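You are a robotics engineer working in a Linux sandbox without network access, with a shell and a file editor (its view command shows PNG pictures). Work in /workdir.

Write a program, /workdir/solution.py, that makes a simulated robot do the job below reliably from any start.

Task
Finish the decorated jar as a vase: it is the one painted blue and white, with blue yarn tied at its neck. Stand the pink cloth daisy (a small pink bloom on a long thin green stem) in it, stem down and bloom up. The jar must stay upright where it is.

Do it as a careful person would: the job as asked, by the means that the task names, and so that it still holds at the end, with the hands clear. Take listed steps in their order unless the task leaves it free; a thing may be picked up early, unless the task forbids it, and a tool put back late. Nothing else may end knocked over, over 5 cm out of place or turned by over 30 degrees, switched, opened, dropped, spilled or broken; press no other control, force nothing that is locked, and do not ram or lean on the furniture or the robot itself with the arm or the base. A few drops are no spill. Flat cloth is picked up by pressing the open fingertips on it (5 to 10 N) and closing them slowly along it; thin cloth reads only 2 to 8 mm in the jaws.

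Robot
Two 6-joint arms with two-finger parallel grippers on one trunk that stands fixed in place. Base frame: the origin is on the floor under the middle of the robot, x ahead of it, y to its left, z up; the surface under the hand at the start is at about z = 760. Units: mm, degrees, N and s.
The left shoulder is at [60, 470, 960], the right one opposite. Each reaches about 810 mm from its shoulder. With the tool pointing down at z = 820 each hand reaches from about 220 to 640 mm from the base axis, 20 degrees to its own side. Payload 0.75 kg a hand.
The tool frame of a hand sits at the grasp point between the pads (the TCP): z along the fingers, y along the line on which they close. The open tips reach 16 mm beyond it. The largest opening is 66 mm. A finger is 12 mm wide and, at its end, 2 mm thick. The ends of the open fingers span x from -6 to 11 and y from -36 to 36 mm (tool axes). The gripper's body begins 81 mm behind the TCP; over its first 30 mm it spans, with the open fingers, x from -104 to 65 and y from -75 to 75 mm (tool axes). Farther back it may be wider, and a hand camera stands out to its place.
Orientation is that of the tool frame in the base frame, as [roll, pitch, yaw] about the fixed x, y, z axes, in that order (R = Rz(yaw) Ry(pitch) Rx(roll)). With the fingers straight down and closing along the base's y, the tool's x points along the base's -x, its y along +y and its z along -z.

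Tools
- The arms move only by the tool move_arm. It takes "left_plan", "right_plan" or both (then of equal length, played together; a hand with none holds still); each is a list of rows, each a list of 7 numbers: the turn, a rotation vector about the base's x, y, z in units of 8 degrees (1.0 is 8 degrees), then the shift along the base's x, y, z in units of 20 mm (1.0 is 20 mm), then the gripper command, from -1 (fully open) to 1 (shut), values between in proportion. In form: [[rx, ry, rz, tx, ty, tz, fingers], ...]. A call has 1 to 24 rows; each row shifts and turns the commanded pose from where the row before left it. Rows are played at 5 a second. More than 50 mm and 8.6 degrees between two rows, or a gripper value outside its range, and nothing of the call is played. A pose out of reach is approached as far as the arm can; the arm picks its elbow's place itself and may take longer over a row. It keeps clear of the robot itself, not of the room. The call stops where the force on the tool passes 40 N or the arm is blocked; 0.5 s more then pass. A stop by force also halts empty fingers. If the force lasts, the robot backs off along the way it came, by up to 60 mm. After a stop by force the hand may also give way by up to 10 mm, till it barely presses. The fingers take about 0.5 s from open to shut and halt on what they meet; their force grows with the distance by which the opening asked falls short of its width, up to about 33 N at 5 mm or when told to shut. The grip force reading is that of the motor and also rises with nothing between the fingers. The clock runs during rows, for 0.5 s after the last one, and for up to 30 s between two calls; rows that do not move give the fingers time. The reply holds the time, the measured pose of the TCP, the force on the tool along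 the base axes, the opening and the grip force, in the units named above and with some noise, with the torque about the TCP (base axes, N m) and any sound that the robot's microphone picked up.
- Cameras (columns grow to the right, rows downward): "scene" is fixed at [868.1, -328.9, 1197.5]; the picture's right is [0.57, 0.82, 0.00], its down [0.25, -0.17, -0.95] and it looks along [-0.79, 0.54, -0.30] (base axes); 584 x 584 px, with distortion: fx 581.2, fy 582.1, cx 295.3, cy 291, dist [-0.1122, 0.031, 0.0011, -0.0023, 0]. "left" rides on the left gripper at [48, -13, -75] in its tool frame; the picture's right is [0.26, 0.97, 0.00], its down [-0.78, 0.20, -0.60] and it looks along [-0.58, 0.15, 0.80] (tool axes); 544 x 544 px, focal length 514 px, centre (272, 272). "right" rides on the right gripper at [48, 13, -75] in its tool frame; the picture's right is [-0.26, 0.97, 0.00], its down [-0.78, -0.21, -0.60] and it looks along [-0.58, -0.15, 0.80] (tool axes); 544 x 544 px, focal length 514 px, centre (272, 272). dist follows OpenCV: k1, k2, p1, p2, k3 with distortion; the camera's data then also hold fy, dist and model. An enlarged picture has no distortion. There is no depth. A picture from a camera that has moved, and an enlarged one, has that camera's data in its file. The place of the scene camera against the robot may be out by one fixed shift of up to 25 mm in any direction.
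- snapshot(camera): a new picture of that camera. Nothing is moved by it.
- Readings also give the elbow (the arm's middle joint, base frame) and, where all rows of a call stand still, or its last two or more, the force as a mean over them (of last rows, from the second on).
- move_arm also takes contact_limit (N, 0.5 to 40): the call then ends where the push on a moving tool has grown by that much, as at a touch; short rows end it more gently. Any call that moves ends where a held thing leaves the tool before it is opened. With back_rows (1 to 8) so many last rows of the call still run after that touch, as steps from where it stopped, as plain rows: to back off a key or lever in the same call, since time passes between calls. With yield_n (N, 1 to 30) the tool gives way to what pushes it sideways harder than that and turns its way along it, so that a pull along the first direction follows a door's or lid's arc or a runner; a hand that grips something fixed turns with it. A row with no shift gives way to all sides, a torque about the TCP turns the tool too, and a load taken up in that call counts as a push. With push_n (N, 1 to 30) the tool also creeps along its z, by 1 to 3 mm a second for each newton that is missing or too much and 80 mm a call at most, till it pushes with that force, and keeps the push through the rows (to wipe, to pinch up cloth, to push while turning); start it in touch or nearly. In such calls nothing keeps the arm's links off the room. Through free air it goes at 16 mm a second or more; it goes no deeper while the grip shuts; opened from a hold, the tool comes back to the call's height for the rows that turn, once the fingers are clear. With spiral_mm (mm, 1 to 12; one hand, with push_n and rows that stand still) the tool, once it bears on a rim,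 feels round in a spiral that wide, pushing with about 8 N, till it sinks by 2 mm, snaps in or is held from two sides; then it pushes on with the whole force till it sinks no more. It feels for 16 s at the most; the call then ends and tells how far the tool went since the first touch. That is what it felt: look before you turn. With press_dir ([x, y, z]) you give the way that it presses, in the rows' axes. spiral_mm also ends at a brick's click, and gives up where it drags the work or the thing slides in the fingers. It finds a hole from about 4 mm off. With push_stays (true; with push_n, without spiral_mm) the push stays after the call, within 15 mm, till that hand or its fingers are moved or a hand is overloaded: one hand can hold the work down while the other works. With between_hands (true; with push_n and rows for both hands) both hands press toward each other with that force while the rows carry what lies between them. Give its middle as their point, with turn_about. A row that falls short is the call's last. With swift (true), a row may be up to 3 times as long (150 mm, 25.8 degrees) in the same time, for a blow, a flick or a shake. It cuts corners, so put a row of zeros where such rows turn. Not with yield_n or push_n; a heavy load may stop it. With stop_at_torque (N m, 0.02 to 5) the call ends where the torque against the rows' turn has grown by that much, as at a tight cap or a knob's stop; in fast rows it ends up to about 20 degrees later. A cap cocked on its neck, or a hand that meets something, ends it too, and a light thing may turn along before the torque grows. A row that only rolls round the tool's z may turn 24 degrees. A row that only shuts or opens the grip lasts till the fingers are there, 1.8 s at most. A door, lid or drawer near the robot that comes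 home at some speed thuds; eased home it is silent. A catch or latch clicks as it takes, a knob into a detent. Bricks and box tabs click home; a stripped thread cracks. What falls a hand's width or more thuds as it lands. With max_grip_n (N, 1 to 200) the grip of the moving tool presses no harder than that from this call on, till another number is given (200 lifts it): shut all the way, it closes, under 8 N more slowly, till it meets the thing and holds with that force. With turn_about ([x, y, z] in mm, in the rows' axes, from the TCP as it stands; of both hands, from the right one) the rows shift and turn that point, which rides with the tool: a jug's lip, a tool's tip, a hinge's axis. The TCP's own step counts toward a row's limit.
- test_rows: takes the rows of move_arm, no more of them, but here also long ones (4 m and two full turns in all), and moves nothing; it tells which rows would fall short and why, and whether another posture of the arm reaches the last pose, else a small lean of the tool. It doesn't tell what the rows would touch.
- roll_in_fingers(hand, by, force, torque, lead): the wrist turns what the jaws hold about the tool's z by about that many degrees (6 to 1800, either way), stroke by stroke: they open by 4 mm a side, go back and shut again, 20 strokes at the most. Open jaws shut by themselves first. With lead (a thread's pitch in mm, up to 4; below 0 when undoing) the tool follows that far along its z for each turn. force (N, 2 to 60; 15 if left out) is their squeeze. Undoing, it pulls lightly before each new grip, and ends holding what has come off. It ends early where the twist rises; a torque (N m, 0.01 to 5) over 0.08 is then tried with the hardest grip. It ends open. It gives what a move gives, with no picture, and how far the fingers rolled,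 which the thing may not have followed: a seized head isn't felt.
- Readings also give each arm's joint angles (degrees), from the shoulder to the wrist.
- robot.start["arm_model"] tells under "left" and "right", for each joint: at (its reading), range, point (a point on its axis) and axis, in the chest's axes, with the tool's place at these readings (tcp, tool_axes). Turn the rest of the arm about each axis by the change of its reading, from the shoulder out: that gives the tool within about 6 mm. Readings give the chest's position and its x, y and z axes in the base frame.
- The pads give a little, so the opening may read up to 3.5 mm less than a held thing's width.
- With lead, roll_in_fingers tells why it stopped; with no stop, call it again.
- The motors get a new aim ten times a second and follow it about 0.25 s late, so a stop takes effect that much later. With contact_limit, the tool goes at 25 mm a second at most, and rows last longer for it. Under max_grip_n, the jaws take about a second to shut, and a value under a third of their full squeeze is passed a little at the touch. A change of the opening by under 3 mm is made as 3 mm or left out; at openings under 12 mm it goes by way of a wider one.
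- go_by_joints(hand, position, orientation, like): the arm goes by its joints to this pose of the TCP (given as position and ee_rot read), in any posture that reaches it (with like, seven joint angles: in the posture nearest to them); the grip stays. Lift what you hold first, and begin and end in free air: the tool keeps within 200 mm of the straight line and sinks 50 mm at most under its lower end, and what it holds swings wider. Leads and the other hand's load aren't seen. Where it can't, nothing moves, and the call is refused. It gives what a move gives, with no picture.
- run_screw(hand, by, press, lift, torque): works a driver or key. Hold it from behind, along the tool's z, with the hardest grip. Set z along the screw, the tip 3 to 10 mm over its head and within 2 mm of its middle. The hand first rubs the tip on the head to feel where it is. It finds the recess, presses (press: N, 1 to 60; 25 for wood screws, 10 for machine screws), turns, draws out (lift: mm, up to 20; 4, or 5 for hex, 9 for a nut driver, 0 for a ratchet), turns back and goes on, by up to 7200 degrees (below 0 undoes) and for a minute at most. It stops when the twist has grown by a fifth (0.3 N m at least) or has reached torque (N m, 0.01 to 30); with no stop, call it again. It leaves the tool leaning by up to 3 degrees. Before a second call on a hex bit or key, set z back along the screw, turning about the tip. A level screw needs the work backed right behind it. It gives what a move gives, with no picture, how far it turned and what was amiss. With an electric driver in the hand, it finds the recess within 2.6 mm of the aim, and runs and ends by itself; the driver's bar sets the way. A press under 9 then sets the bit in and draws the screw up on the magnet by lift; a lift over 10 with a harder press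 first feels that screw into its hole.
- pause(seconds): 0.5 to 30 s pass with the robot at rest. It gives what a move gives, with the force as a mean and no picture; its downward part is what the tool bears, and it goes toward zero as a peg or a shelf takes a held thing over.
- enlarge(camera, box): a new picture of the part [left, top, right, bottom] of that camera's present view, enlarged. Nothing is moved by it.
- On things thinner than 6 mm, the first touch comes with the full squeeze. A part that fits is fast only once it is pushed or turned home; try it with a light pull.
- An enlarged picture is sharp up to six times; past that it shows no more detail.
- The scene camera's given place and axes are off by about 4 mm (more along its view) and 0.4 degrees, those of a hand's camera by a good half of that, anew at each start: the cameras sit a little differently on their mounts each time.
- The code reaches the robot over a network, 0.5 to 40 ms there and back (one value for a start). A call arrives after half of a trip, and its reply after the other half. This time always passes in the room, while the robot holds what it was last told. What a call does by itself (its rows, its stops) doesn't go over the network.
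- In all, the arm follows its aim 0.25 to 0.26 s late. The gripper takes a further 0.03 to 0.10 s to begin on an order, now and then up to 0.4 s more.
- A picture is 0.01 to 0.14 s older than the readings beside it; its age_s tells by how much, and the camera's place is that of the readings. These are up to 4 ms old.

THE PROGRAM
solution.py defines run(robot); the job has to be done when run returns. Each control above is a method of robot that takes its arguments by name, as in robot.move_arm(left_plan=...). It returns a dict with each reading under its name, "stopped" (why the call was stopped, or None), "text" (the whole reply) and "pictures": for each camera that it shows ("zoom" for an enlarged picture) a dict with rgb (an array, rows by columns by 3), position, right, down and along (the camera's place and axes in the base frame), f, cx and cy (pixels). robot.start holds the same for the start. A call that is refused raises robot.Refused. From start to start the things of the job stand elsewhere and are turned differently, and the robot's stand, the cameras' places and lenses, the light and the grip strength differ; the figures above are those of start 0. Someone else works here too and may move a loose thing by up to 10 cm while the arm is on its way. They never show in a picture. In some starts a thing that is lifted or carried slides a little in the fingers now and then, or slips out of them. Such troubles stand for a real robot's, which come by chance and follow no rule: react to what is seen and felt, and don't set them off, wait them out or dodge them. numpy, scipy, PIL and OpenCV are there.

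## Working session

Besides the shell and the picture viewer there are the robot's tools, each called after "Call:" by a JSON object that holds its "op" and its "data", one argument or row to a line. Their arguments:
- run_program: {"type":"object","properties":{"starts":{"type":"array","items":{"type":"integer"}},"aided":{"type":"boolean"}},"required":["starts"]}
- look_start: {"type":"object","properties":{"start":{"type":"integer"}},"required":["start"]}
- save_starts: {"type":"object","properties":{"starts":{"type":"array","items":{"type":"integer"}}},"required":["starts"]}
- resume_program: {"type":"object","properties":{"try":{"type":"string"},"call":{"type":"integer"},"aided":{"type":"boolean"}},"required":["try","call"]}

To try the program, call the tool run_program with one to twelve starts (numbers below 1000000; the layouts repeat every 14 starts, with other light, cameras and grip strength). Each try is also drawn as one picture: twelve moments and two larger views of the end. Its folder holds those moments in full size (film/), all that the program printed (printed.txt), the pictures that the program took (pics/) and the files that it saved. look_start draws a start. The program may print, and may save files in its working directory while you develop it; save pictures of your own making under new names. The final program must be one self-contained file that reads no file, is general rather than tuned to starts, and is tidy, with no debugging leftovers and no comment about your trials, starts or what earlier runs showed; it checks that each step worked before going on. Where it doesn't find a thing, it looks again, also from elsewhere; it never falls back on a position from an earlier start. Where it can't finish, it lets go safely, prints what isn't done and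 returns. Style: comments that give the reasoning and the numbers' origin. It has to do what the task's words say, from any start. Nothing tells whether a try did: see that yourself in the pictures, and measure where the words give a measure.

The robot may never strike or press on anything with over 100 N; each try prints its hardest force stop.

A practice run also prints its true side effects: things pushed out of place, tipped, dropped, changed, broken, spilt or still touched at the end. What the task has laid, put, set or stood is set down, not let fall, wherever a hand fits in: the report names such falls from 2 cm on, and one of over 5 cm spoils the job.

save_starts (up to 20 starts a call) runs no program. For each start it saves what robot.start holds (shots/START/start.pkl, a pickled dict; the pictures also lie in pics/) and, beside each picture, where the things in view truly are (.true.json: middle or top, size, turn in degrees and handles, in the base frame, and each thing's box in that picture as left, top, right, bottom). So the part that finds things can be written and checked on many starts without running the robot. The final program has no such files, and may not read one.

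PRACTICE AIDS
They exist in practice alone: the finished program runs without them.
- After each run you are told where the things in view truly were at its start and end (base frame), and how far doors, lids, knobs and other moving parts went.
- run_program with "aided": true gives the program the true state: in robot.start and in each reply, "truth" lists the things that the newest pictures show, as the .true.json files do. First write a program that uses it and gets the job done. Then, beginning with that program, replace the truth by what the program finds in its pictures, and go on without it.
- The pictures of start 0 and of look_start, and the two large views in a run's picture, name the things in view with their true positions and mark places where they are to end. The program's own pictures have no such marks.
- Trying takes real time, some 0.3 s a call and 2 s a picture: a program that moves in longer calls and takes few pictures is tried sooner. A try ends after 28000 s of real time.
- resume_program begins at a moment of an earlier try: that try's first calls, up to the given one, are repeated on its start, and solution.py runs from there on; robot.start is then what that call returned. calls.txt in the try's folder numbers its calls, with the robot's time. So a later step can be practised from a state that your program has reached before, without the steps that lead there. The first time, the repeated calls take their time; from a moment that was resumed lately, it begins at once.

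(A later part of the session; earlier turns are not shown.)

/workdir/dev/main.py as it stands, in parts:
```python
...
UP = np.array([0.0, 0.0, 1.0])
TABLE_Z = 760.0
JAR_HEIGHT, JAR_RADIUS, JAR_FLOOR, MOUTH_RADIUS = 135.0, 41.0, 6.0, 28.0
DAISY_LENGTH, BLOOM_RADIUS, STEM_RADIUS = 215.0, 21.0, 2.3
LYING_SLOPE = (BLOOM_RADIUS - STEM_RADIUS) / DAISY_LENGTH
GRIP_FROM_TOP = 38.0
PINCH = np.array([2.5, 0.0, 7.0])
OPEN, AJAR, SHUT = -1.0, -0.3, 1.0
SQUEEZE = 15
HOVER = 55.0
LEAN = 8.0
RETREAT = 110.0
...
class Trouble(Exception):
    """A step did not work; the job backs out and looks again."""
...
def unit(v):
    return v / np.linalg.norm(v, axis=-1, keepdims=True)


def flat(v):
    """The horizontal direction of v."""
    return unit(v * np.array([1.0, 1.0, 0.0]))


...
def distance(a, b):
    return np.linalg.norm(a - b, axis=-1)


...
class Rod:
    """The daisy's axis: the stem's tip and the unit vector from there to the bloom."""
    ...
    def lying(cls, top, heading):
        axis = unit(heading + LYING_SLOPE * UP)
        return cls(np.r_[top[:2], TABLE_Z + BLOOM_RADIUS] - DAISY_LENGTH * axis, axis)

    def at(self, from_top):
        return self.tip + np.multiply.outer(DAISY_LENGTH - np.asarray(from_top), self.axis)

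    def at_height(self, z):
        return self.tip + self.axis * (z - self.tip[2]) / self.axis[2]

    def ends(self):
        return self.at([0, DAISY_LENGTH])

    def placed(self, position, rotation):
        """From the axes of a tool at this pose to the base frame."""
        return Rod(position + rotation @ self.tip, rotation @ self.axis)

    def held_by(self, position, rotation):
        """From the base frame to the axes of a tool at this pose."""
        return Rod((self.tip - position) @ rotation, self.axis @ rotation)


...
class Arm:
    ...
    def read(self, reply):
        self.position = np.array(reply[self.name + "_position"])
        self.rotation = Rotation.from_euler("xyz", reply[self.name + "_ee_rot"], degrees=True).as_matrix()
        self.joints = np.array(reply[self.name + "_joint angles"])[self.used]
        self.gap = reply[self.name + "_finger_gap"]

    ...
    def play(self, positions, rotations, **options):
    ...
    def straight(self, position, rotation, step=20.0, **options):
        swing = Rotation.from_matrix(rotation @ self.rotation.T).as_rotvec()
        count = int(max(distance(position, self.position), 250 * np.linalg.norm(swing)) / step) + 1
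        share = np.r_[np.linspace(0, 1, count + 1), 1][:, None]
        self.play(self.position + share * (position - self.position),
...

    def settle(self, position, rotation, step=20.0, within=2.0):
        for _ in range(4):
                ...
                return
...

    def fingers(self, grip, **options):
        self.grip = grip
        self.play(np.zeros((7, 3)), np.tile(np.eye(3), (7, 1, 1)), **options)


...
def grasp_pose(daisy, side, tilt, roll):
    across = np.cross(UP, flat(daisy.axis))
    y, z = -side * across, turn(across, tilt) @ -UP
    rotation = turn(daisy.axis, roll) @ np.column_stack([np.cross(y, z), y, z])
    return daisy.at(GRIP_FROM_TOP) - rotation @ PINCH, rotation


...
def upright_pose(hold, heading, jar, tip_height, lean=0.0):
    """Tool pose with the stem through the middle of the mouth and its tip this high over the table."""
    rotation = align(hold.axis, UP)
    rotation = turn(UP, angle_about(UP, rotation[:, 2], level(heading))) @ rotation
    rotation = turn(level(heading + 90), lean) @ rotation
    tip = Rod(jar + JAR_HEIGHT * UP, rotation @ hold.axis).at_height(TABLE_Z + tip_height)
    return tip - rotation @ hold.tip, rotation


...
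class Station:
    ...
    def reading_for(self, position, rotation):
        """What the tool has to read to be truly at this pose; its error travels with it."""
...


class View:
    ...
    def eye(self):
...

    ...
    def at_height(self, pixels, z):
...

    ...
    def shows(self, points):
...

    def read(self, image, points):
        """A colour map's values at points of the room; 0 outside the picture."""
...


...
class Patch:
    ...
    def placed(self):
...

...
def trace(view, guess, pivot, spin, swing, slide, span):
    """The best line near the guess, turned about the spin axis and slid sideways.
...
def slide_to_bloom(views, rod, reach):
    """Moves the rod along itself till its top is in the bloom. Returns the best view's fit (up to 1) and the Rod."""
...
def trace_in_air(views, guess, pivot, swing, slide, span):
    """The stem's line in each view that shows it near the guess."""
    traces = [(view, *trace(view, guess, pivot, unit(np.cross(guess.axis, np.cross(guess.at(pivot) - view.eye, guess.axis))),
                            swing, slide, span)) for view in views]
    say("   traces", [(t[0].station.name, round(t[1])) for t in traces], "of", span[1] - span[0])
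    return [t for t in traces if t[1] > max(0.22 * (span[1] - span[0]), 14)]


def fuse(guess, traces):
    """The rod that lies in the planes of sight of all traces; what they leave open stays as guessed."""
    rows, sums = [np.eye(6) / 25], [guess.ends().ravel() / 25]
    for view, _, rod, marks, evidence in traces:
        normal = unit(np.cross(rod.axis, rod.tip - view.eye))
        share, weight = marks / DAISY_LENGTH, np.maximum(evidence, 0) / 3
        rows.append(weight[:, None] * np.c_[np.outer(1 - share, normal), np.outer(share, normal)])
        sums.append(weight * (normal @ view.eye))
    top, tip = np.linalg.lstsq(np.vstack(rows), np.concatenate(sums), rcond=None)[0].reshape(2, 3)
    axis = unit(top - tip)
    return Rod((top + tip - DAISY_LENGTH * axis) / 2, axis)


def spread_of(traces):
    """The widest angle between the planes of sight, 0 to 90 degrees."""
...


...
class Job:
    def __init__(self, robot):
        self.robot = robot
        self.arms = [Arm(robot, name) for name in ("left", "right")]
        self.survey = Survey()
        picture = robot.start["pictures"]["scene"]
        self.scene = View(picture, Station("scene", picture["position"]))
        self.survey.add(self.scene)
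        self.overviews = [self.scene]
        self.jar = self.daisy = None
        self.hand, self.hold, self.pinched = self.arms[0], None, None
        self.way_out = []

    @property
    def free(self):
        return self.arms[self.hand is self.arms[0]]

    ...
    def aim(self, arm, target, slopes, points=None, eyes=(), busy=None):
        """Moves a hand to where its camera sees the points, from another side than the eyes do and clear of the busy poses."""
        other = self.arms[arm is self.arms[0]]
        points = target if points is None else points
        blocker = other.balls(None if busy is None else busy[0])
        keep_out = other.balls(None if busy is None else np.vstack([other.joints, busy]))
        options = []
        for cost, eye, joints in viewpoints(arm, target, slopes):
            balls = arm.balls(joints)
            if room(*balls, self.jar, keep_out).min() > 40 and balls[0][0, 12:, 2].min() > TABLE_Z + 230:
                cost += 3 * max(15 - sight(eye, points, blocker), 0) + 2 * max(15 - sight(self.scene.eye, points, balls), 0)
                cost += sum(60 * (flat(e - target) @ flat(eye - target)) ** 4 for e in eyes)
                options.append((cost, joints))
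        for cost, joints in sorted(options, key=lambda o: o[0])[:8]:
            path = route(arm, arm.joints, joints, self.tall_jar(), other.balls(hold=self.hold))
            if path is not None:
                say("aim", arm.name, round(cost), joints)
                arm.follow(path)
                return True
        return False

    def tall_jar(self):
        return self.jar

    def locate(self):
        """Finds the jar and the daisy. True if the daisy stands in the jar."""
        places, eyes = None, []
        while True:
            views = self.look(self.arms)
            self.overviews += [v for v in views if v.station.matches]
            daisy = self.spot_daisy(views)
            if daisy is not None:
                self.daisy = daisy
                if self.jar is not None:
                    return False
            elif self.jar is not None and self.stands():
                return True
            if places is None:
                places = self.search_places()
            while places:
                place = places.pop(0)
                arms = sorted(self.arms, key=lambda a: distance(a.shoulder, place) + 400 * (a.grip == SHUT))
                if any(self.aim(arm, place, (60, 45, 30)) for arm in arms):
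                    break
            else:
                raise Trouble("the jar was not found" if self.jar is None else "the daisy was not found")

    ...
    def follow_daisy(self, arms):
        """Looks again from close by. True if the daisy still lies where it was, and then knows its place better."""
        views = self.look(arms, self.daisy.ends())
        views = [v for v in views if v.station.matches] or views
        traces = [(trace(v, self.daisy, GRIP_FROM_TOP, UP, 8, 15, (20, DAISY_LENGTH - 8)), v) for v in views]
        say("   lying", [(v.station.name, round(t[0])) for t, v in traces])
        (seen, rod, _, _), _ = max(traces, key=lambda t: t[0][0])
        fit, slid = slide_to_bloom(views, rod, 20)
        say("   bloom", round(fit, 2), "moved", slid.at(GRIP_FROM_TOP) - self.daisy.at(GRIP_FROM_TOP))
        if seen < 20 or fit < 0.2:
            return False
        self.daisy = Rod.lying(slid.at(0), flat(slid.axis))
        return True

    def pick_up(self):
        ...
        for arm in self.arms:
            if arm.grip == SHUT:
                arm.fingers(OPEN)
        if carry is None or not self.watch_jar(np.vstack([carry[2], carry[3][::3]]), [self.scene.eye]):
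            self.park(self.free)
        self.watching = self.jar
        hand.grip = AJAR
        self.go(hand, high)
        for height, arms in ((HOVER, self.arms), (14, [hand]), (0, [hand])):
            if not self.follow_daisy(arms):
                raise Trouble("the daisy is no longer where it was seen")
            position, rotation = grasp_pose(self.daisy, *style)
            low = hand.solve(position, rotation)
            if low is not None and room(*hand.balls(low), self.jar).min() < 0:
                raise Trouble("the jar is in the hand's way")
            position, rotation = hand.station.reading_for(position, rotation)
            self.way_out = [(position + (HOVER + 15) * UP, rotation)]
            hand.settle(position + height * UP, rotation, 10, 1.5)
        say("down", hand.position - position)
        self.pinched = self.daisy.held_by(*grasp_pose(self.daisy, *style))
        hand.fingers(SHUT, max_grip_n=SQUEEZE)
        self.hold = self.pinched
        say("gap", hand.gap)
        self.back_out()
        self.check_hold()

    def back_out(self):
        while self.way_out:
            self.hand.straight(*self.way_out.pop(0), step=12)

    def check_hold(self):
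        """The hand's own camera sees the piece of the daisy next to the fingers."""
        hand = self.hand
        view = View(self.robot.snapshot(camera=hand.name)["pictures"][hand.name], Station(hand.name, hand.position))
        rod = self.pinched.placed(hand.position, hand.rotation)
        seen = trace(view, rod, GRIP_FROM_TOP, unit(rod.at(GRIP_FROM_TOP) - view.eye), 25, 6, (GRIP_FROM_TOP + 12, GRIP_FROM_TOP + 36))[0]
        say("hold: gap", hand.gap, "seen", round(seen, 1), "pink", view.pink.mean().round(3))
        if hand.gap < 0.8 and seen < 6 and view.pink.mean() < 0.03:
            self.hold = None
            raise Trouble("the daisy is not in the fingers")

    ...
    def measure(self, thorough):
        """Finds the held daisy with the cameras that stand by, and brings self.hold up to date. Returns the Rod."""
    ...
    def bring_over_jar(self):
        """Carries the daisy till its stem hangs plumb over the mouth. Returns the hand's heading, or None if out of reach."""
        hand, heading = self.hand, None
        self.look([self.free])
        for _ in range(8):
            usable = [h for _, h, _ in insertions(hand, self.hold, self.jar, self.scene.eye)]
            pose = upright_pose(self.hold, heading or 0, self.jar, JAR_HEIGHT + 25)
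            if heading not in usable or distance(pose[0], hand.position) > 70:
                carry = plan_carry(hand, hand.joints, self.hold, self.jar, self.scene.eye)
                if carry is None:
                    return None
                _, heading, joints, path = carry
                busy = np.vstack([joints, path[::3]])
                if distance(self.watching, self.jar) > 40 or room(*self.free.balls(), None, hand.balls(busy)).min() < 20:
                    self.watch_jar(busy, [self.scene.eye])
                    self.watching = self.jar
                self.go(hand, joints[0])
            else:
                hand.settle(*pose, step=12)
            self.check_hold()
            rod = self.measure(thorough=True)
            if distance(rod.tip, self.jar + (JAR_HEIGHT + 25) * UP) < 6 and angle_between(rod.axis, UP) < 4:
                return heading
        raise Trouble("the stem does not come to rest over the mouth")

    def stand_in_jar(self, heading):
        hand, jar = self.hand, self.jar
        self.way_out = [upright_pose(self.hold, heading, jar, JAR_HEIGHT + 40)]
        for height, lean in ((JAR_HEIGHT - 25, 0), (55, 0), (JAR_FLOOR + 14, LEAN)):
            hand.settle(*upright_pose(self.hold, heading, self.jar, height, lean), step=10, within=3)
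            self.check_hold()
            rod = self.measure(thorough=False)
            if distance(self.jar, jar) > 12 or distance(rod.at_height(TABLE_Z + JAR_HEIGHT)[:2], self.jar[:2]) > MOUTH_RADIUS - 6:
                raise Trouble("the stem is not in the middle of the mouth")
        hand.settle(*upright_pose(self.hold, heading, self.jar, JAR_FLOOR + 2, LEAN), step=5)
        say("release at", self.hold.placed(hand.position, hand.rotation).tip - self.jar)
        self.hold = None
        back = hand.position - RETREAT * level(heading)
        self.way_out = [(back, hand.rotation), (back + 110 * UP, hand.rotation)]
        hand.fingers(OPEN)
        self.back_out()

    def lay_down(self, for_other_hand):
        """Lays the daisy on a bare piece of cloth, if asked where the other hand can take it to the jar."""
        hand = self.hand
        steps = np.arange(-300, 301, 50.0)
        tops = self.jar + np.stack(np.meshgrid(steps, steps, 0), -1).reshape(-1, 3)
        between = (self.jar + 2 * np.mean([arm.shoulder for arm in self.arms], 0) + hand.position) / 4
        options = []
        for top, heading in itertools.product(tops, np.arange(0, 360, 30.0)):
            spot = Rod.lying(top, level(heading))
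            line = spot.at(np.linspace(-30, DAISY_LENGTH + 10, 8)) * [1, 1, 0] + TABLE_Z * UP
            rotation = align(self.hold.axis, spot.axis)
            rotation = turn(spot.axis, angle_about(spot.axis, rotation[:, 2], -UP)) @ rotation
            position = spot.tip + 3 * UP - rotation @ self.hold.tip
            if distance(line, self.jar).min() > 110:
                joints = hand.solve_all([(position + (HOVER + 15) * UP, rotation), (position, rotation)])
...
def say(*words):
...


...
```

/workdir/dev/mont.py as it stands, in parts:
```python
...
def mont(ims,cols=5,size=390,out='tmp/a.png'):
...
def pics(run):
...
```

View /workdir/tmp/b.png

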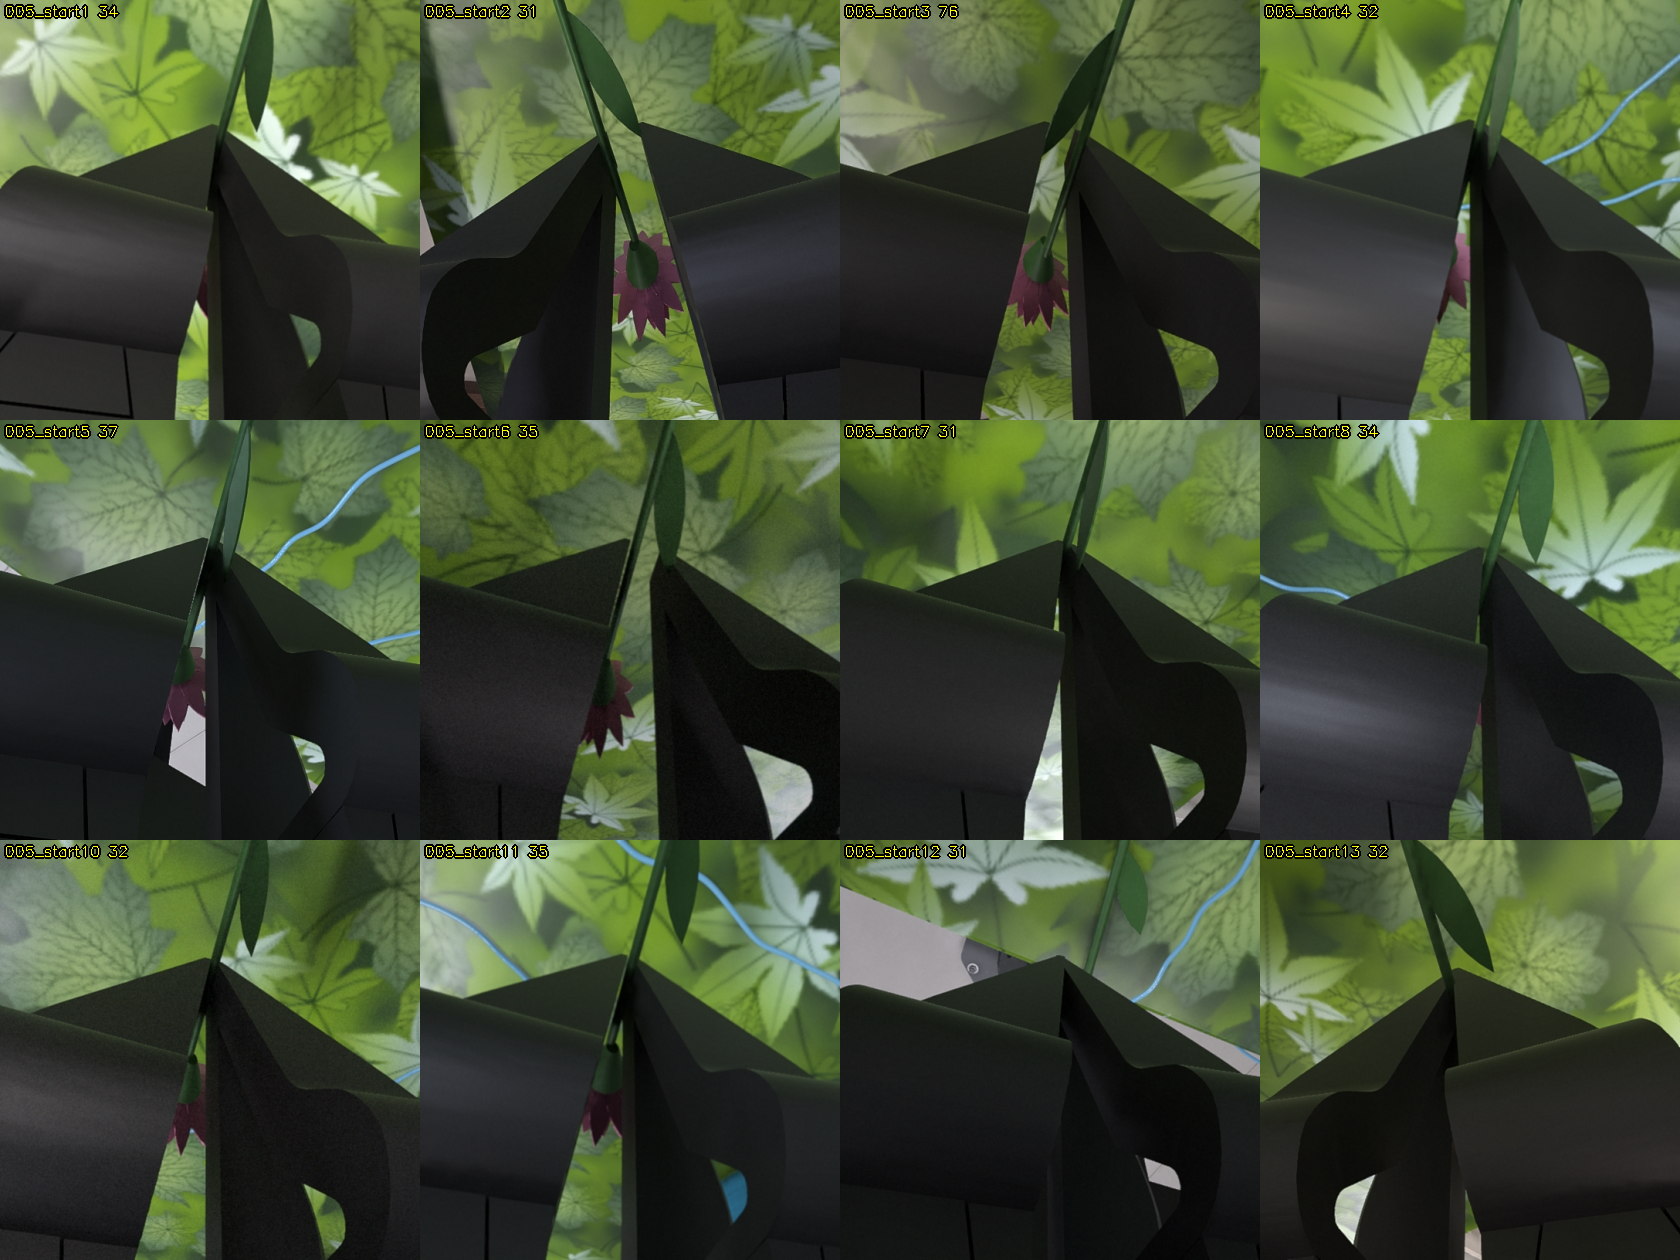

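View /workdir/tmp/a.png

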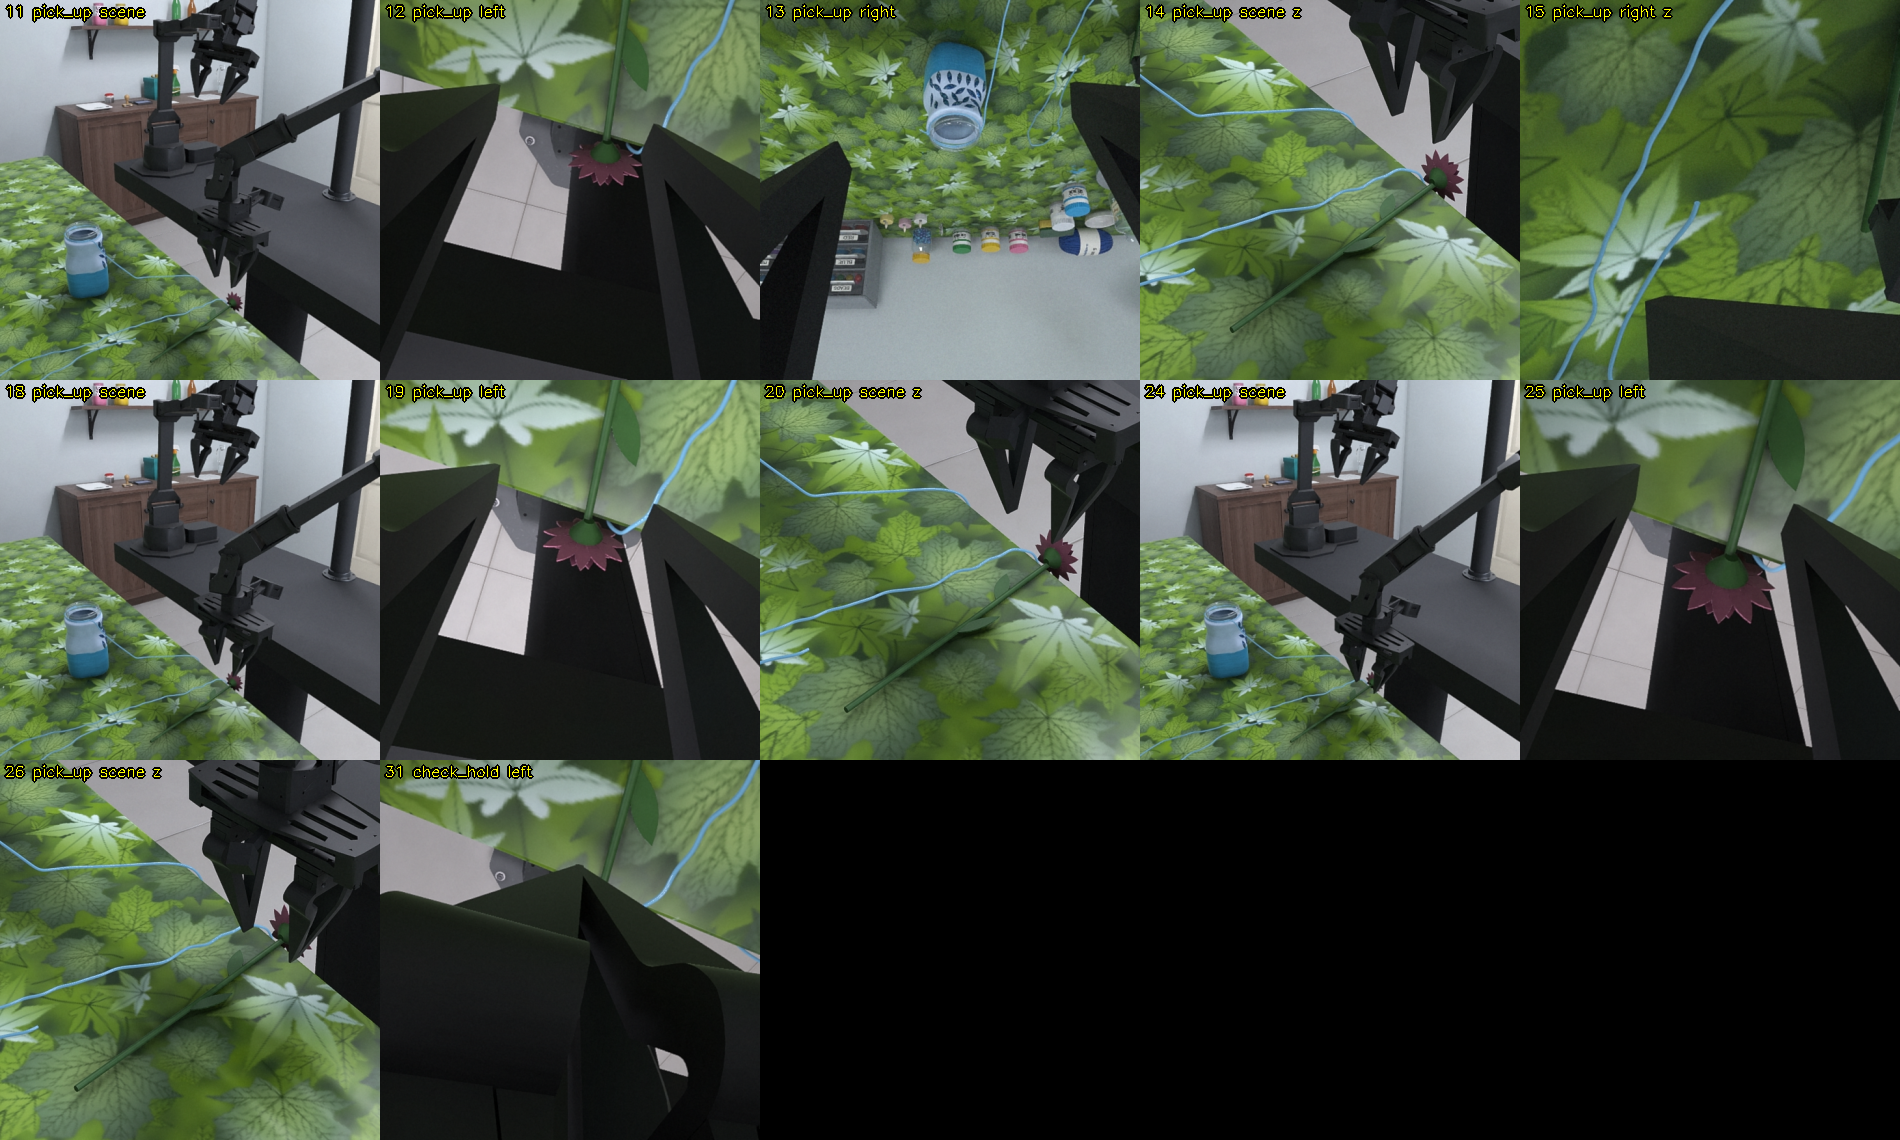

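```bash
cd /workdir && cp dev/main.py dev/main_v1.py && python - <<'E'
import re
s=open('dev/main.py').read()
def rep(a,b,n=1):
    global s
    assert s.count(a)>=1,a
    if n==1: assert s.count(a)==1,a
    s=s.replace(a,b)
rep("JAR_FLOOR, MOUTH_RADIUS = 135.0, 41.0, 6.0, 28.0","JAR_FLOOR, MOUTH_RADIUS = 135.0, 41.0, 8.0, 28.0")
rep("GRIP_FROM_TOP = 38.0","GRIP_FROM_TOP = 32.0")
rep("OPEN, AJAR, SHUT = -1.0, -0.3, 1.0","OPEN, AJAR, NARROW, SHUT = -1.0, -0.3, 0.4, 1.0\nFINGERTIPS = np.array([[x, y, 16.0] for x in (-6, 11) for y in (-11, 11)])")
rep("LEAN = 8.0","LEAN = 7.0")
rep('''        self.grip = grip
        self.play(np.zeros((7, 3)), np.tile(np.eye(3), (7, 1, 1)), **options)
''','''        self.grip, self.station = grip, None
        for _ in range(2):
            reply = self.robot.move_arm(**{self.name + "_plan": 6 * [6 * [0.0] + [grip]]}, **options)
            self.read(reply)
            if not reply["stopped"]:
                return
''')
rep('''    return daisy.at(GRIP_FROM_TOP) - rotation @ PINCH, rotation
''','''    position = daisy.at(GRIP_FROM_TOP) - rotation @ PINCH
    lowest = (position + FINGERTIPS @ rotation.T)[:, 2].min()
    return position + max(TABLE_Z + 1.5 - lowest, 0) * UP, rotation
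''')
rep('''    """Tool pose with the stem through the middle of the mouth and its tip this high over the table."""''',
    '''    """Tool pose with the stem on the jar's axis and its tip this high over the table."""''')
rep("tip = Rod(jar + JAR_HEIGHT * UP, rotation @ hold.axis)","tip = Rod(jar + 45 * UP, rotation @ hold.axis)")
rep('''def fuse(guess, traces):''','''def fuse(guess, traces, slack=np.full(6, 25.0)):''')
rep("[np.eye(6) / 25], [guess.ends().ravel() / 25]","[np.eye(6) / slack], [guess.ends().ravel() / slack]")
rep('''        traces = [(trace(v, self.daisy, GRIP_FROM_TOP, UP, 8, 15, (20, DAISY_LENGTH - 8)), v) for v in views]
        say("   lying", [(v.station.name, round(t[0])) for t, v in traces])
        (seen, rod, _, _), _ = max(traces, key=lambda t: t[0][0])
        fit, slid = slide_to_bloom(views, rod, 20)
        say("   bloom", round(fit, 2), "moved", slid.at(GRIP_FROM_TOP) - self.daisy.at(GRIP_FROM_TOP))
        if seen < 20 or fit < 0.2:
            return False
        self.daisy = Rod.lying(slid.at(0), flat(slid.axis))
        return True
''','''        traces = trace_in_air(views, self.daisy, GRIP_FROM_TOP, 8, 15, (18, DAISY_LENGTH - 8))
        fit, rod = slide_to_bloom(views, fuse(self.daisy, traces, np.array([25, 25, 3, 25, 25, 0.7])), 20)
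        say("   lying: spread", round(spread_of(traces)), "bloom", round(fit, 2), "moved", rod.at(GRIP_FROM_TOP) - self.daisy.at(GRIP_FROM_TOP), "height", rod.at([GRIP_FROM_TOP, DAISY_LENGTH])[:, 2] - TABLE_Z)
        if not traces or fit < 0.2:
            return False
        self.daisy = rod
        return True
''')
rep('''    """The stem's line in each view that shows it near the guess."""
    traces = [(view, *trace(view, guess, pivot, unit(np.cross(guess.axis, np.cross(guess.at(pivot) - view.eye, guess.axis))),
                            swing, slide, span)) for view in views]
    say("   traces", [(t[0].station.name, round(t[1])) for t in traces], "of", span[1] - span[0])
    return [t for t in traces if t[1] > max(0.22 * (span[1] - span[0]), 14)]
''','''    """The stem's line in each view that shows it near the guess."""
    traces = []
    for view in views:
        marks = np.linspace(*span, 40)
        marks = marks[view.shows(guess.at(marks))]
        if len(marks) and np.ptp(marks) > 20:
            spin = unit(np.cross(guess.axis, np.cross(guess.at(pivot) - view.eye, guess.axis)))
            seen, *line = trace(view, guess, pivot, spin, swing, slide, marks[[0, -1]])
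            say("   trace", view.station.name, round(seen), "of", round(np.ptp(marks)))
            if seen > max(0.22 * np.ptp(marks), 14):
                traces.append((view, seen, *line))
    return traces
''')
rep('''            position, rotation = hand.station.reading_for(position, rotation)
            self.way_out = [(position + (HOVER + 15) * UP, rotation)]
            hand.settle(position + height * UP, rotation, 10, 1.5)
        say("down", hand.position - position)
        self.pinched = self.daisy.held_by(*grasp_pose(self.daisy, *style))
        hand.fingers(SHUT, max_grip_n=SQUEEZE)
        self.hold = self.pinched
''','''            position, rotation = hand.station.reading_for(position, rotation)
            self.way_out = [(position + (HOVER + 15) * UP, rotation)]
            if not height:
                hand.settle(position + 16 * UP, rotation, 10, 2.5)
                hand.fingers(NARROW)
                spot = self.daisy.at(GRIP_FROM_TOP)
                self.misses = self.misses + 1 if distance(spot, self.last_grip) < 15 else 0
                self.last_grip = spot
                height = -3 * min(self.misses, 2)
            hand.settle(position + height * UP, rotation, 10, 1.5)
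        say("down", hand.position - position)
        self.hold = self.pinched = self.daisy.held_by(*grasp_pose(self.daisy, *style))
        hand.fingers(SHUT, max_grip_n=SQUEEZE)
''')
rep("((HOVER, self.arms), (14, [hand]), (0, [hand]))","((HOVER - 10, self.arms), (16, [hand]), (0, [hand]))")
rep('''        self.way_out = []

''','''        self.way_out = []
        self.jar_seen, self.watching = False, None
        self.misses, self.last_grip = 0, np.zeros(3)

''')
rep("self.tall_jar()","self.jar")
rep('''    def tall_jar(self):
        return self.jar

''','')
rep("        places, eyes = None, []\n","        places = None\n")
rep("        between = (self.jar + 2 * np.mean([arm.shoulder for arm in self.arms], 0) + hand.position) / 4\n","")
rep('''        for height, lean in ((JAR_HEIGHT - 25, 0), (55, 0), (JAR_FLOOR + 14, LEAN)):
            hand.settle(*upright_pose(self.hold, heading, self.jar, height, lean), step=10, within=3)
            self.check_hold()
            rod = self.measure(thorough=False)
            if distance(self.jar, jar) > 12 or distance(rod.at_height(TABLE_Z + JAR_HEIGHT)[:2], self.jar[:2]) > MOUTH_RADIUS - 6:
                raise Trouble("the stem is not in the middle of the mouth")
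        hand.settle(*upright_pose(self.hold, heading, self.jar, JAR_FLOOR + 2, LEAN), step=5)
        say("release at", self.hold.placed(hand.position, hand.rotation).tip - self.jar)
        self.hold = None
''','''        try:
            for height in (JAR_HEIGHT - 25, 55):
                hand.settle(*upright_pose(self.hold, heading, self.jar, height), step=10, within=3)
                self.check_hold()
                rod = self.measure(thorough=False)
                if distance(self.jar, jar) > 12 or distance(rod.at_height(TABLE_Z + JAR_HEIGHT)[:2], self.jar[:2]) > MOUTH_RADIUS - 10:
                    raise Trouble("the stem is not in the middle of the mouth")
            hand.settle(*upright_pose(self.hold, heading, self.jar, JAR_FLOOR + 14, LEAN), step=8, within=3)
            hand.straight(*upright_pose(self.hold, heading, self.jar, JAR_FLOOR + 1, LEAN), step=4)
            say("release at", self.hold.placed(hand.position, hand.rotation).tip - self.jar)
        except Trouble:
            if self.holds():
                raise
        self.hold = None
''')
rep('''    def check_hold(self):
        """The hand's own camera sees the piece of the daisy next to the fingers."""
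''','''    def holds(self):
        """The hand's own camera sees the piece of the daisy next to the fingers."""
''')
rep('''        if hand.gap < 0.8 and seen < 6 and view.pink.mean() < 0.03:
            self.hold = None
''','''        return hand.gap > 0.8 or seen > 6

    def check_hold(self):
        if not self.holds():
            self.hold = None
''')
rep("for _ in range(8):\n        try:","for _ in range(10):\n        try:")
open('dev/main.py','w').write(s)
E
cat dev/main.py dev/tail.py > solution.py && python -c "import ast;ast.parse(open('solution.py').read())"
```

```text
(no output)
```

Call:
{"op": "run_program", "data": {
  "starts": [12,26,40,3,8,13,14,15,16,17,18,19]
}}

```text
start 12: the program ran to its end; ended at 91 s after 109 calls; force stops 0; side effects: none; picture: runs/006_start12/film.png
truly, at the start (base frame, mm): cloth daisy middle [361.0, 141.0, 775.0], turned -168.0 degrees; leaf-patterned jar middle [468.0, -86.0, 827.0], turned -109.0 degrees; length of yarn middle [401.0, 55.0, 732.0]
truly, at the end (base frame, mm): cloth daisy middle [465.0, -88.0, 868.0], turned -81.0 degrees; leaf-patterned jar middle [468.0, -86.0, 827.0], turned -109.0 degrees; length of yarn middle [401.0, 55.0, 732.0]; banding wheel head middle [680.0, 270.0, 814.0], turned to -0.0 degrees (shut 0.0, open 360.0)
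truly, parts that move: banding wheel head turns from 0 (shut) to 360 (open) degrees: -0 at the start, -0 to -0 on the way, -0 at the end
Looking again: the daisy is no longer where it was seen
The daisy stands in the jar.
cpu 10

start 26: the program ran to its end; ended at 71 s after 79 calls; force stops 0; side effects: none; picture: runs/006_start26/film.png
truly, at the start (base frame, mm): cloth daisy middle [361.0, 141.0, 775.0], turned -168.0 degrees; leaf-patterned jar middle [468.0, -86.0, 827.0], turned -109.0 degrees; length of yarn middle [401.0, 55.0, 732.0]
truly, at the end (base frame, mm): cloth daisy middle [472.0, -88.0, 870.0], turned -105.0 degrees; leaf-patterned jar middle [468.0, -86.0, 827.0], turned -109.0 degrees; length of yarn middle [401.0, 55.0, 732.0]
truly, parts that move: banding wheel head turns from 0 (shut) to 360 (open) degrees: -0 at the start, -0 to -0 on the way, -0 at the end
The daisy stands in the jar.
cpu 7

start 40: the program ran to its end; ended at 453 s after 444 calls; force stops 0; side effects: yarn was pushed out of place; picture: runs/006_start40/film.png
truly, at the start (base frame, mm): cloth daisy middle [361.0, 141.0, 775.0], turned -168.0 degrees; leaf-patterned jar middle [468.0, -87.0, 827.0], turned -109.0 degrees; length of yarn middle [401.0, 55.0, 732.0]
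truly, at the end (base frame, mm): cloth daisy middle [359.0, 144.0, 775.0], turned -170.0 degrees; leaf-patterned jar middle [468.0, -87.0, 827.0], turned -109.0 degrees; length of yarn middle [443.0, -84.0, 768.0]
truly, parts that move: banding wheel head turns from 0 (shut) to 360 (open) degrees: -0 at the start, -0 to -0 on the way, -0 at the end
Looking again: the daisy is not in the fingers
Looking again: the daisy is not in the fingers
Looking again: the daisy is not in the fingers
Looking again: the daisy is not in the fingers
Looking again: the daisy is not in the fingers
Looking again: the daisy is not in the fingers
Looking again: the daisy is not in the fingers
Looking again: the daisy is not in the fingers
Looking again: the daisy is not in the fingers
Looking again: the daisy is not in the fingers
Not done: the daisy does not stand in the jar.
cpu 37

start 3: the program ran to its end; ended at 66 s after 73 calls; force stops 0; side effects: none; picture: runs/006_start3/film.png
truly, at the start (base frame, mm): cloth daisy middle [390.0, 196.0, 780.0], turned -137.0 degrees; leaf-patterned jar middle [545.0, 79.0, 827.0], turned 99.0 degrees; length of yarn middle [465.0, 102.0, 767.0]
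truly, at the end (base frame, mm): cloth daisy middle [551.0, 77.0, 869.0], turned -83.0 degrees; leaf-patterned jar middle [545.0, 79.0, 827.0], turned 99.0 degrees; length of yarn middle [465.0, 102.0, 767.0]; banding wheel head middle [630.0, 520.0, 814.0], turned to -0.0 degrees (shut 0.0, open 360.0)
truly, parts that move: white tea light button slides from 0 (shut) to 2 (open) mm: -0 at the start, -0 to -0 on the way, -0 at the end; banding wheel head turns from 0 (shut) to 360 (open) degrees: -0 at the start, -0 to -0 on the way, -0 at the end
The daisy stands in the jar.
cpu 7

start 8: the program ran to its end; ended at 45 s after 61 calls; force stops 0; side effects: daisy is still touched; picture: runs/006_start8/film.png
truly, at the start (base frame, mm): cloth daisy middle [459.0, 78.0, 781.0], turned 7.0 degrees; leaf-patterned jar middle [489.0, -51.0, 827.0], turned 152.0 degrees
truly, at the end (base frame, mm): cloth daisy middle [459.0, 80.0, 835.0], turned 7.0 degrees; leaf-patterned jar middle [489.0, -51.0, 827.0], turned 152.0 degrees; length of yarn middle [618.0, -169.0, 768.0]; banding wheel head middle [730.0, 320.0, 814.0], turned to -0.0 degrees (shut 0.0, open 360.0); banding wheel middle [730.0, 320.0, 781.0], turned -90.0 degrees; blue paint pot lid middle [905.0, 245.0, 818.0], turned -80.0 degrees; blue paint pot middle [905.0, 245.0, 790.0], turned -80.0 degrees; square glass jar middle [665.0, 495.0, 822.0], turned -90.0 degrees
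truly, parts that move: banding wheel head turns from 0 (shut) to 360 (open) degrees: -0 at the start, -0 to -0 on the way, -0 at the end
Looking again: the daisy is not in the fingers
The daisy stands in the jar.
cpu 9

start 13: the program ran to its end; ended at 73 s after 80 calls; force stops 0; side effects: none; picture: runs/006_start13/film.png
truly, at the start (base frame, mm): cloth daisy middle [427.0, -12.0, 781.0], turned 146.0 degrees; leaf-patterned jar middle [479.0, -318.0, 827.0], turned 106.0 degrees; length of yarn middle [618.0, -401.0, 767.0]; banding wheel head middle [630.0, 120.0, 814.0], turned to -0.0 degrees (shut 0.0, open 360.0)
truly, at the end (base frame, mm): cloth daisy middle [482.0, -318.0, 869.0], turned 89.0 degrees; leaf-patterned jar middle [479.0, -318.0, 827.0], turned 106.0 degrees; length of yarn middle [618.0, -401.0, 767.0]
truly, parts that move: banding wheel head turns from 0 (shut) to 360 (open) degrees: -0 at the start, -0 to -0 on the way, -0 at the end
The daisy stands in the jar.
cpu 8

start 14: the program ran to its end; ended at 78 s after 95 calls; force stops 0; side effects: none; picture: runs/006_start14/film.png
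truly, at the start (base frame, mm): cloth daisy middle [455.0, 115.0, 781.0], turned 91.0 degrees; leaf-patterned jar middle [405.0, -64.0, 827.0], turned -32.0 degrees; banding wheel head middle [630.0, 320.0, 814.0], turned to -0.0 degrees (shut 0.0, open 360.0)
truly, at the end (base frame, mm): cloth daisy middle [415.0, -53.0, 864.0], turned -12.0 degrees; leaf-patterned jar middle [405.0, -64.0, 827.0], turned -32.0 degrees
truly, parts that move: banding wheel head turns from 0 (shut) to 360 (open) degrees: -0 at the start, -0 to -0 on the way, -0 at the end
Looking again: the daisy is no longer where it was seen
The daisy stands in the jar.
cpu 11

start 15: the program ran to its end; ended at 74 s after 81 calls; force stops 0; side effects: none; picture: runs/006_start15/film.png
truly, at the start (base frame, mm): cloth daisy middle [405.0, 232.0, 781.0], turned -93.0 degrees; leaf-patterned jar middle [536.0, -87.0, 827.0], turned 67.0 degrees; banding wheel head middle [630.0, 320.0, 814.0], turned to -0.0 degrees (shut 0.0, open 360.0)
truly, at the end (base frame, mm): cloth daisy middle [537.0, -88.0, 869.0], turned -91.0 degrees; leaf-patterned jar middle [536.0, -87.0, 827.0], turned 67.0 degrees; length of yarn middle [592.0, -238.0, 767.0]; banding wheel head middle [630.0, 320.0, 814.0], turned to -0.0 degrees (shut 0.0, open 360.0)
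truly, parts that move: banding wheel head turns from 0 (shut) to 360 (open) degrees: -0 at the start, -0 to -0 on the way, -0 at the end
The daisy stands in the jar.
cpu 7

start 16: the program ran to its end; ended at 86 s after 158 calls; force stops 0; side effects: daisy is still touched; picture: runs/006_start16/film.png
truly, at the start (base frame, mm): cloth daisy middle [216.0, -702.0, 781.0], turned -162.0 degrees; leaf-patterned jar middle [34.0, -927.0, 827.0], turned 44.0 degrees
truly, at the end (base frame, mm): cloth daisy middle [36.0, -916.0, 1057.0], turned -141.0 degrees; leaf-patterned jar middle [34.0, -927.0, 827.0], turned 44.0 degrees; length of yarn middle [27.0, -1088.0, 767.0]
truly, parts that move: banding wheel head turns from 0 (shut) to 360 (open) degrees: -0 at the start, -0 to -0 on the way, -0 at the end
Looking again: the held stem was not seen from two sides
Looking again: the held stem was not seen from two sides
Looking again: the held stem was not seen from two sides
Looking again: the held stem was not seen from two sides
Looking again: the held stem was not seen from two sides
Looking again: the held stem was not seen from two sides
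Looking again: the held stem was not seen from two sides
Looking again: the held stem was not seen from two sides
Looking again: the held stem was not seen from two sides
Looking again: the held stem was not seen from two sides
Not done: the daisy does not stand in the jar.
cpu 12

start 17: the program ran to its end; ended at 74 s after 84 calls; force stops 0; side effects: none; picture: runs/006_start17/film.png
truly, at the start (base frame, mm): cloth daisy middle [390.0, 196.0, 780.0], turned -137.0 degrees; leaf-patterned jar middle [545.0, 79.0, 827.0], turned 99.0 degrees; length of yarn middle [465.0, 102.0, 767.0]
truly, at the end (base frame, mm): cloth daisy middle [547.0, 77.0, 869.0], turned -86.0 degrees; leaf-patterned jar middle [545.0, 79.0, 827.0], turned 99.0 degrees; length of yarn middle [465.0, 102.0, 767.0]; banding wheel head middle [630.0, 520.0, 814.0], turned to -0.0 degrees (shut 0.0, open 360.0)
truly, parts that move: banding wheel head turns from 0 (shut) to 360 (open) degrees: -0 at the start, -0 to -0 on the way, -0 at the end
The daisy stands in the jar.
cpu 8

start 18: the program ran to its end; ended at 558 s after 783 calls; force stops 1, the hardest at 40 N; side effects: none; picture: runs/006_start18/film.png
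truly, at the start (base frame, mm): cloth daisy middle [406.0, 242.0, 781.0], turned -35.0 degrees; leaf-patterned jar middle [411.0, -44.0, 827.0], turned 176.0 degrees; length of yarn middle [536.0, 58.0, 767.0]
truly, at the end (base frame, mm): cloth daisy middle [419.0, -67.0, 860.0], turned -92.0 degrees; leaf-patterned jar middle [411.0, -44.0, 827.0], turned 176.0 degrees; banding wheel head middle [680.0, 370.0, 814.0], turned to -0.0 degrees (shut 0.0, open 360.0); banding wheel middle [680.0, 370.0, 781.0], turned -90.0 degrees; square glass jar middle [615.0, 545.0, 822.0], turned -90.0 degrees; length of yarn middle [535.0, 54.0, 767.0]; blue paint pot lid middle [855.0, 295.0, 818.0], turned -80.0 degrees
truly, parts that move: banding wheel head turns from 0 (shut) to 360 (open) degrees: -0 at the start, -0 to -0 on the way, -0 at the end
Looking again: the left arm was stopped: stopped in row 13 (left hand): the held thing left the tool; the commanded pose is now the measured one
Looking again: the daisy is not in the fingers
Looking again: the left arm was stopped: stopped in row 5 (left hand): the force on the tool passed its limit at 40 N (the readings are from after the stop); the commanded pose is now the measured one
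Looking again: the daisy was not found
Looking again: the daisy was not found
Looking again: the daisy was not found
Looking again: the daisy was not found
Looking again: the daisy was not found
Not done: the daisy does not stand in the jar.
cpu 113

start 19: the program ran to its end; ended at 69 s after 80 calls; force stops 0; side effects: none; picture: runs/006_start19/film.png
truly, at the start (base frame, mm): cloth daisy middle [377.0, 164.0, 781.0], turned -150.0 degrees; leaf-patterned jar middle [488.0, -59.0, 827.0], turned -97.0 degrees; length of yarn middle [396.0, 74.0, 752.0]; banding wheel head middle [630.0, 320.0, 814.0], turned to -0.0 degrees (shut 0.0, open 360.0)
truly, at the end (base frame, mm): cloth daisy middle [489.0, -59.0, 869.0], turned -84.0 degrees; leaf-patterned jar middle [488.0, -59.0, 827.0], turned -97.0 degrees; length of yarn middle [396.0, 74.0, 752.0]; banding wheel head middle [630.0, 320.0, 814.0], turned to -0.0 degrees (shut 0.0, open 360.0)
truly, parts that move: banding wheel head turns from 0 (shut) to 360 (open) degrees: -0 at the start, -0 to -0 on the way, -0 at the end
The daisy stands in the jar.
cpu 9
```

```bash
cd /workdir && cat > dev/s.sh <<'E'
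#!/bin/bash
# s.sh RUN [from] [to]
sed 's/look \[.*\] jar/look jar/' runs/$1/say.txt | cut -c1-170 | sed -n "${2:-1},${3:-200}p"
E
chmod +x dev/s.sh; dev/s.sh 006_start8; cat > dev/m2.py <<'E'
import sys; sys.path.insert(0,'/workdir/dev')
from mont import *
a,b=int(sys.argv[2]),int(sys.argv[3])
mont([(f'{i} {t} {c}{" z" if z else ""}',p['rgb']) for i,t,c,z,p in pics(sys.argv[1]) if a<=i<=b],cols=int(sys.argv[4]) if len(sys.argv)>4 else 5,size=int(sys.argv[5]) if len(sys.argv)>5 else 360)
E
python dev/m2.py 006_start8 24 61 6 320
```

```text
[4 2s] look jar [485.8 -52.5 760. ] 
[5 2s]    daisy? scene [562.5  92.4 781. ] 42 0.55 
[6 2s]    daisy? left [565.9  92.5 781. ] 102 0.7 
[6 2s] plan 67 left (-1, -10, -10) [38.5 49.1 52.8 -0.  64.  45.3] (330, ([[  59.5,   28.5,   75.5, -121. ,   34.9,  123.3],        [  59.5,   39.5,   84.1, -138.4,   47.
[6 2s] aim right 47 [ 83.6  13.3  64.5 -25.3  98.3  64.1] 
[14 11s] look jar [488.2 -51.4 760. ] 
[14 11s]    trace scene 82 of 189 
[14 11s]    trace left 34 of 34 
[14 11s]    trace right 113 of 126 
[14 11s]    lying: spread 57 bloom 0.85 moved [ 0.8 -0.3 -1.6] height [16.7  2.3] 
[19 15s] look jar None 
[19 15s]    trace scene 62 of 189 
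[19 15s]    trace left 34 of 34 
[19 15s]    lying: spread 45 bloom 0.81 moved [ 0.3  0.9 -0.6] height [16.1  2. ] 
[27 21s] look jar None 
[27 21s]    trace scene 48 of 189 
[27 21s]    trace left 36 of 44 
[27 21s]    lying: spread 46 bloom 0.87 moved [0.3 0.1 0.5] height [16.6  2.3] 
[31 26s] down [-0.5  0.1 -1. ] 
[32 28s] gap 0.0 
[34 30s] hold: gap 0.0 seen 5.4 pink 0.0 
[38 31s] look jar [488.3 -50.5 760. ] 
[39 31s]    daisy? scene [530.2  43.9 781. ] 27 0.39 
[44 33s] look jar [487.9 -50.8 760. ] 
[44 33s]    trace scene 2 of 68 
[44 33s]    trace right -6 of 68 
[44 33s] aim right 58 [68.6 36.9 45.8 -6.6 92.4 38.1] 
[49 36s] look jar [488.1 -50.4 760. ] 
[50 36s]    daisy? scene [528.1  36.4 781. ] 29 0.42 
[55 39s] look jar [488.  -51.7 760. ] 
[55 39s]    trace scene 5 of 68 
[55 39s]    trace right 19 of 68 
[55 39s] aim right 47 [ 22.6 -17.9 107.7  14.6  72.  -54.6] 
[61 44s] look jar [488.1 -52.5 760. ] 
[61 44s]    trace right 18 of 68 
[61 44s] stands? 0.18 off 23 tip [ -8.7   6.4 -23.6] lean 7.69842795322517 
```

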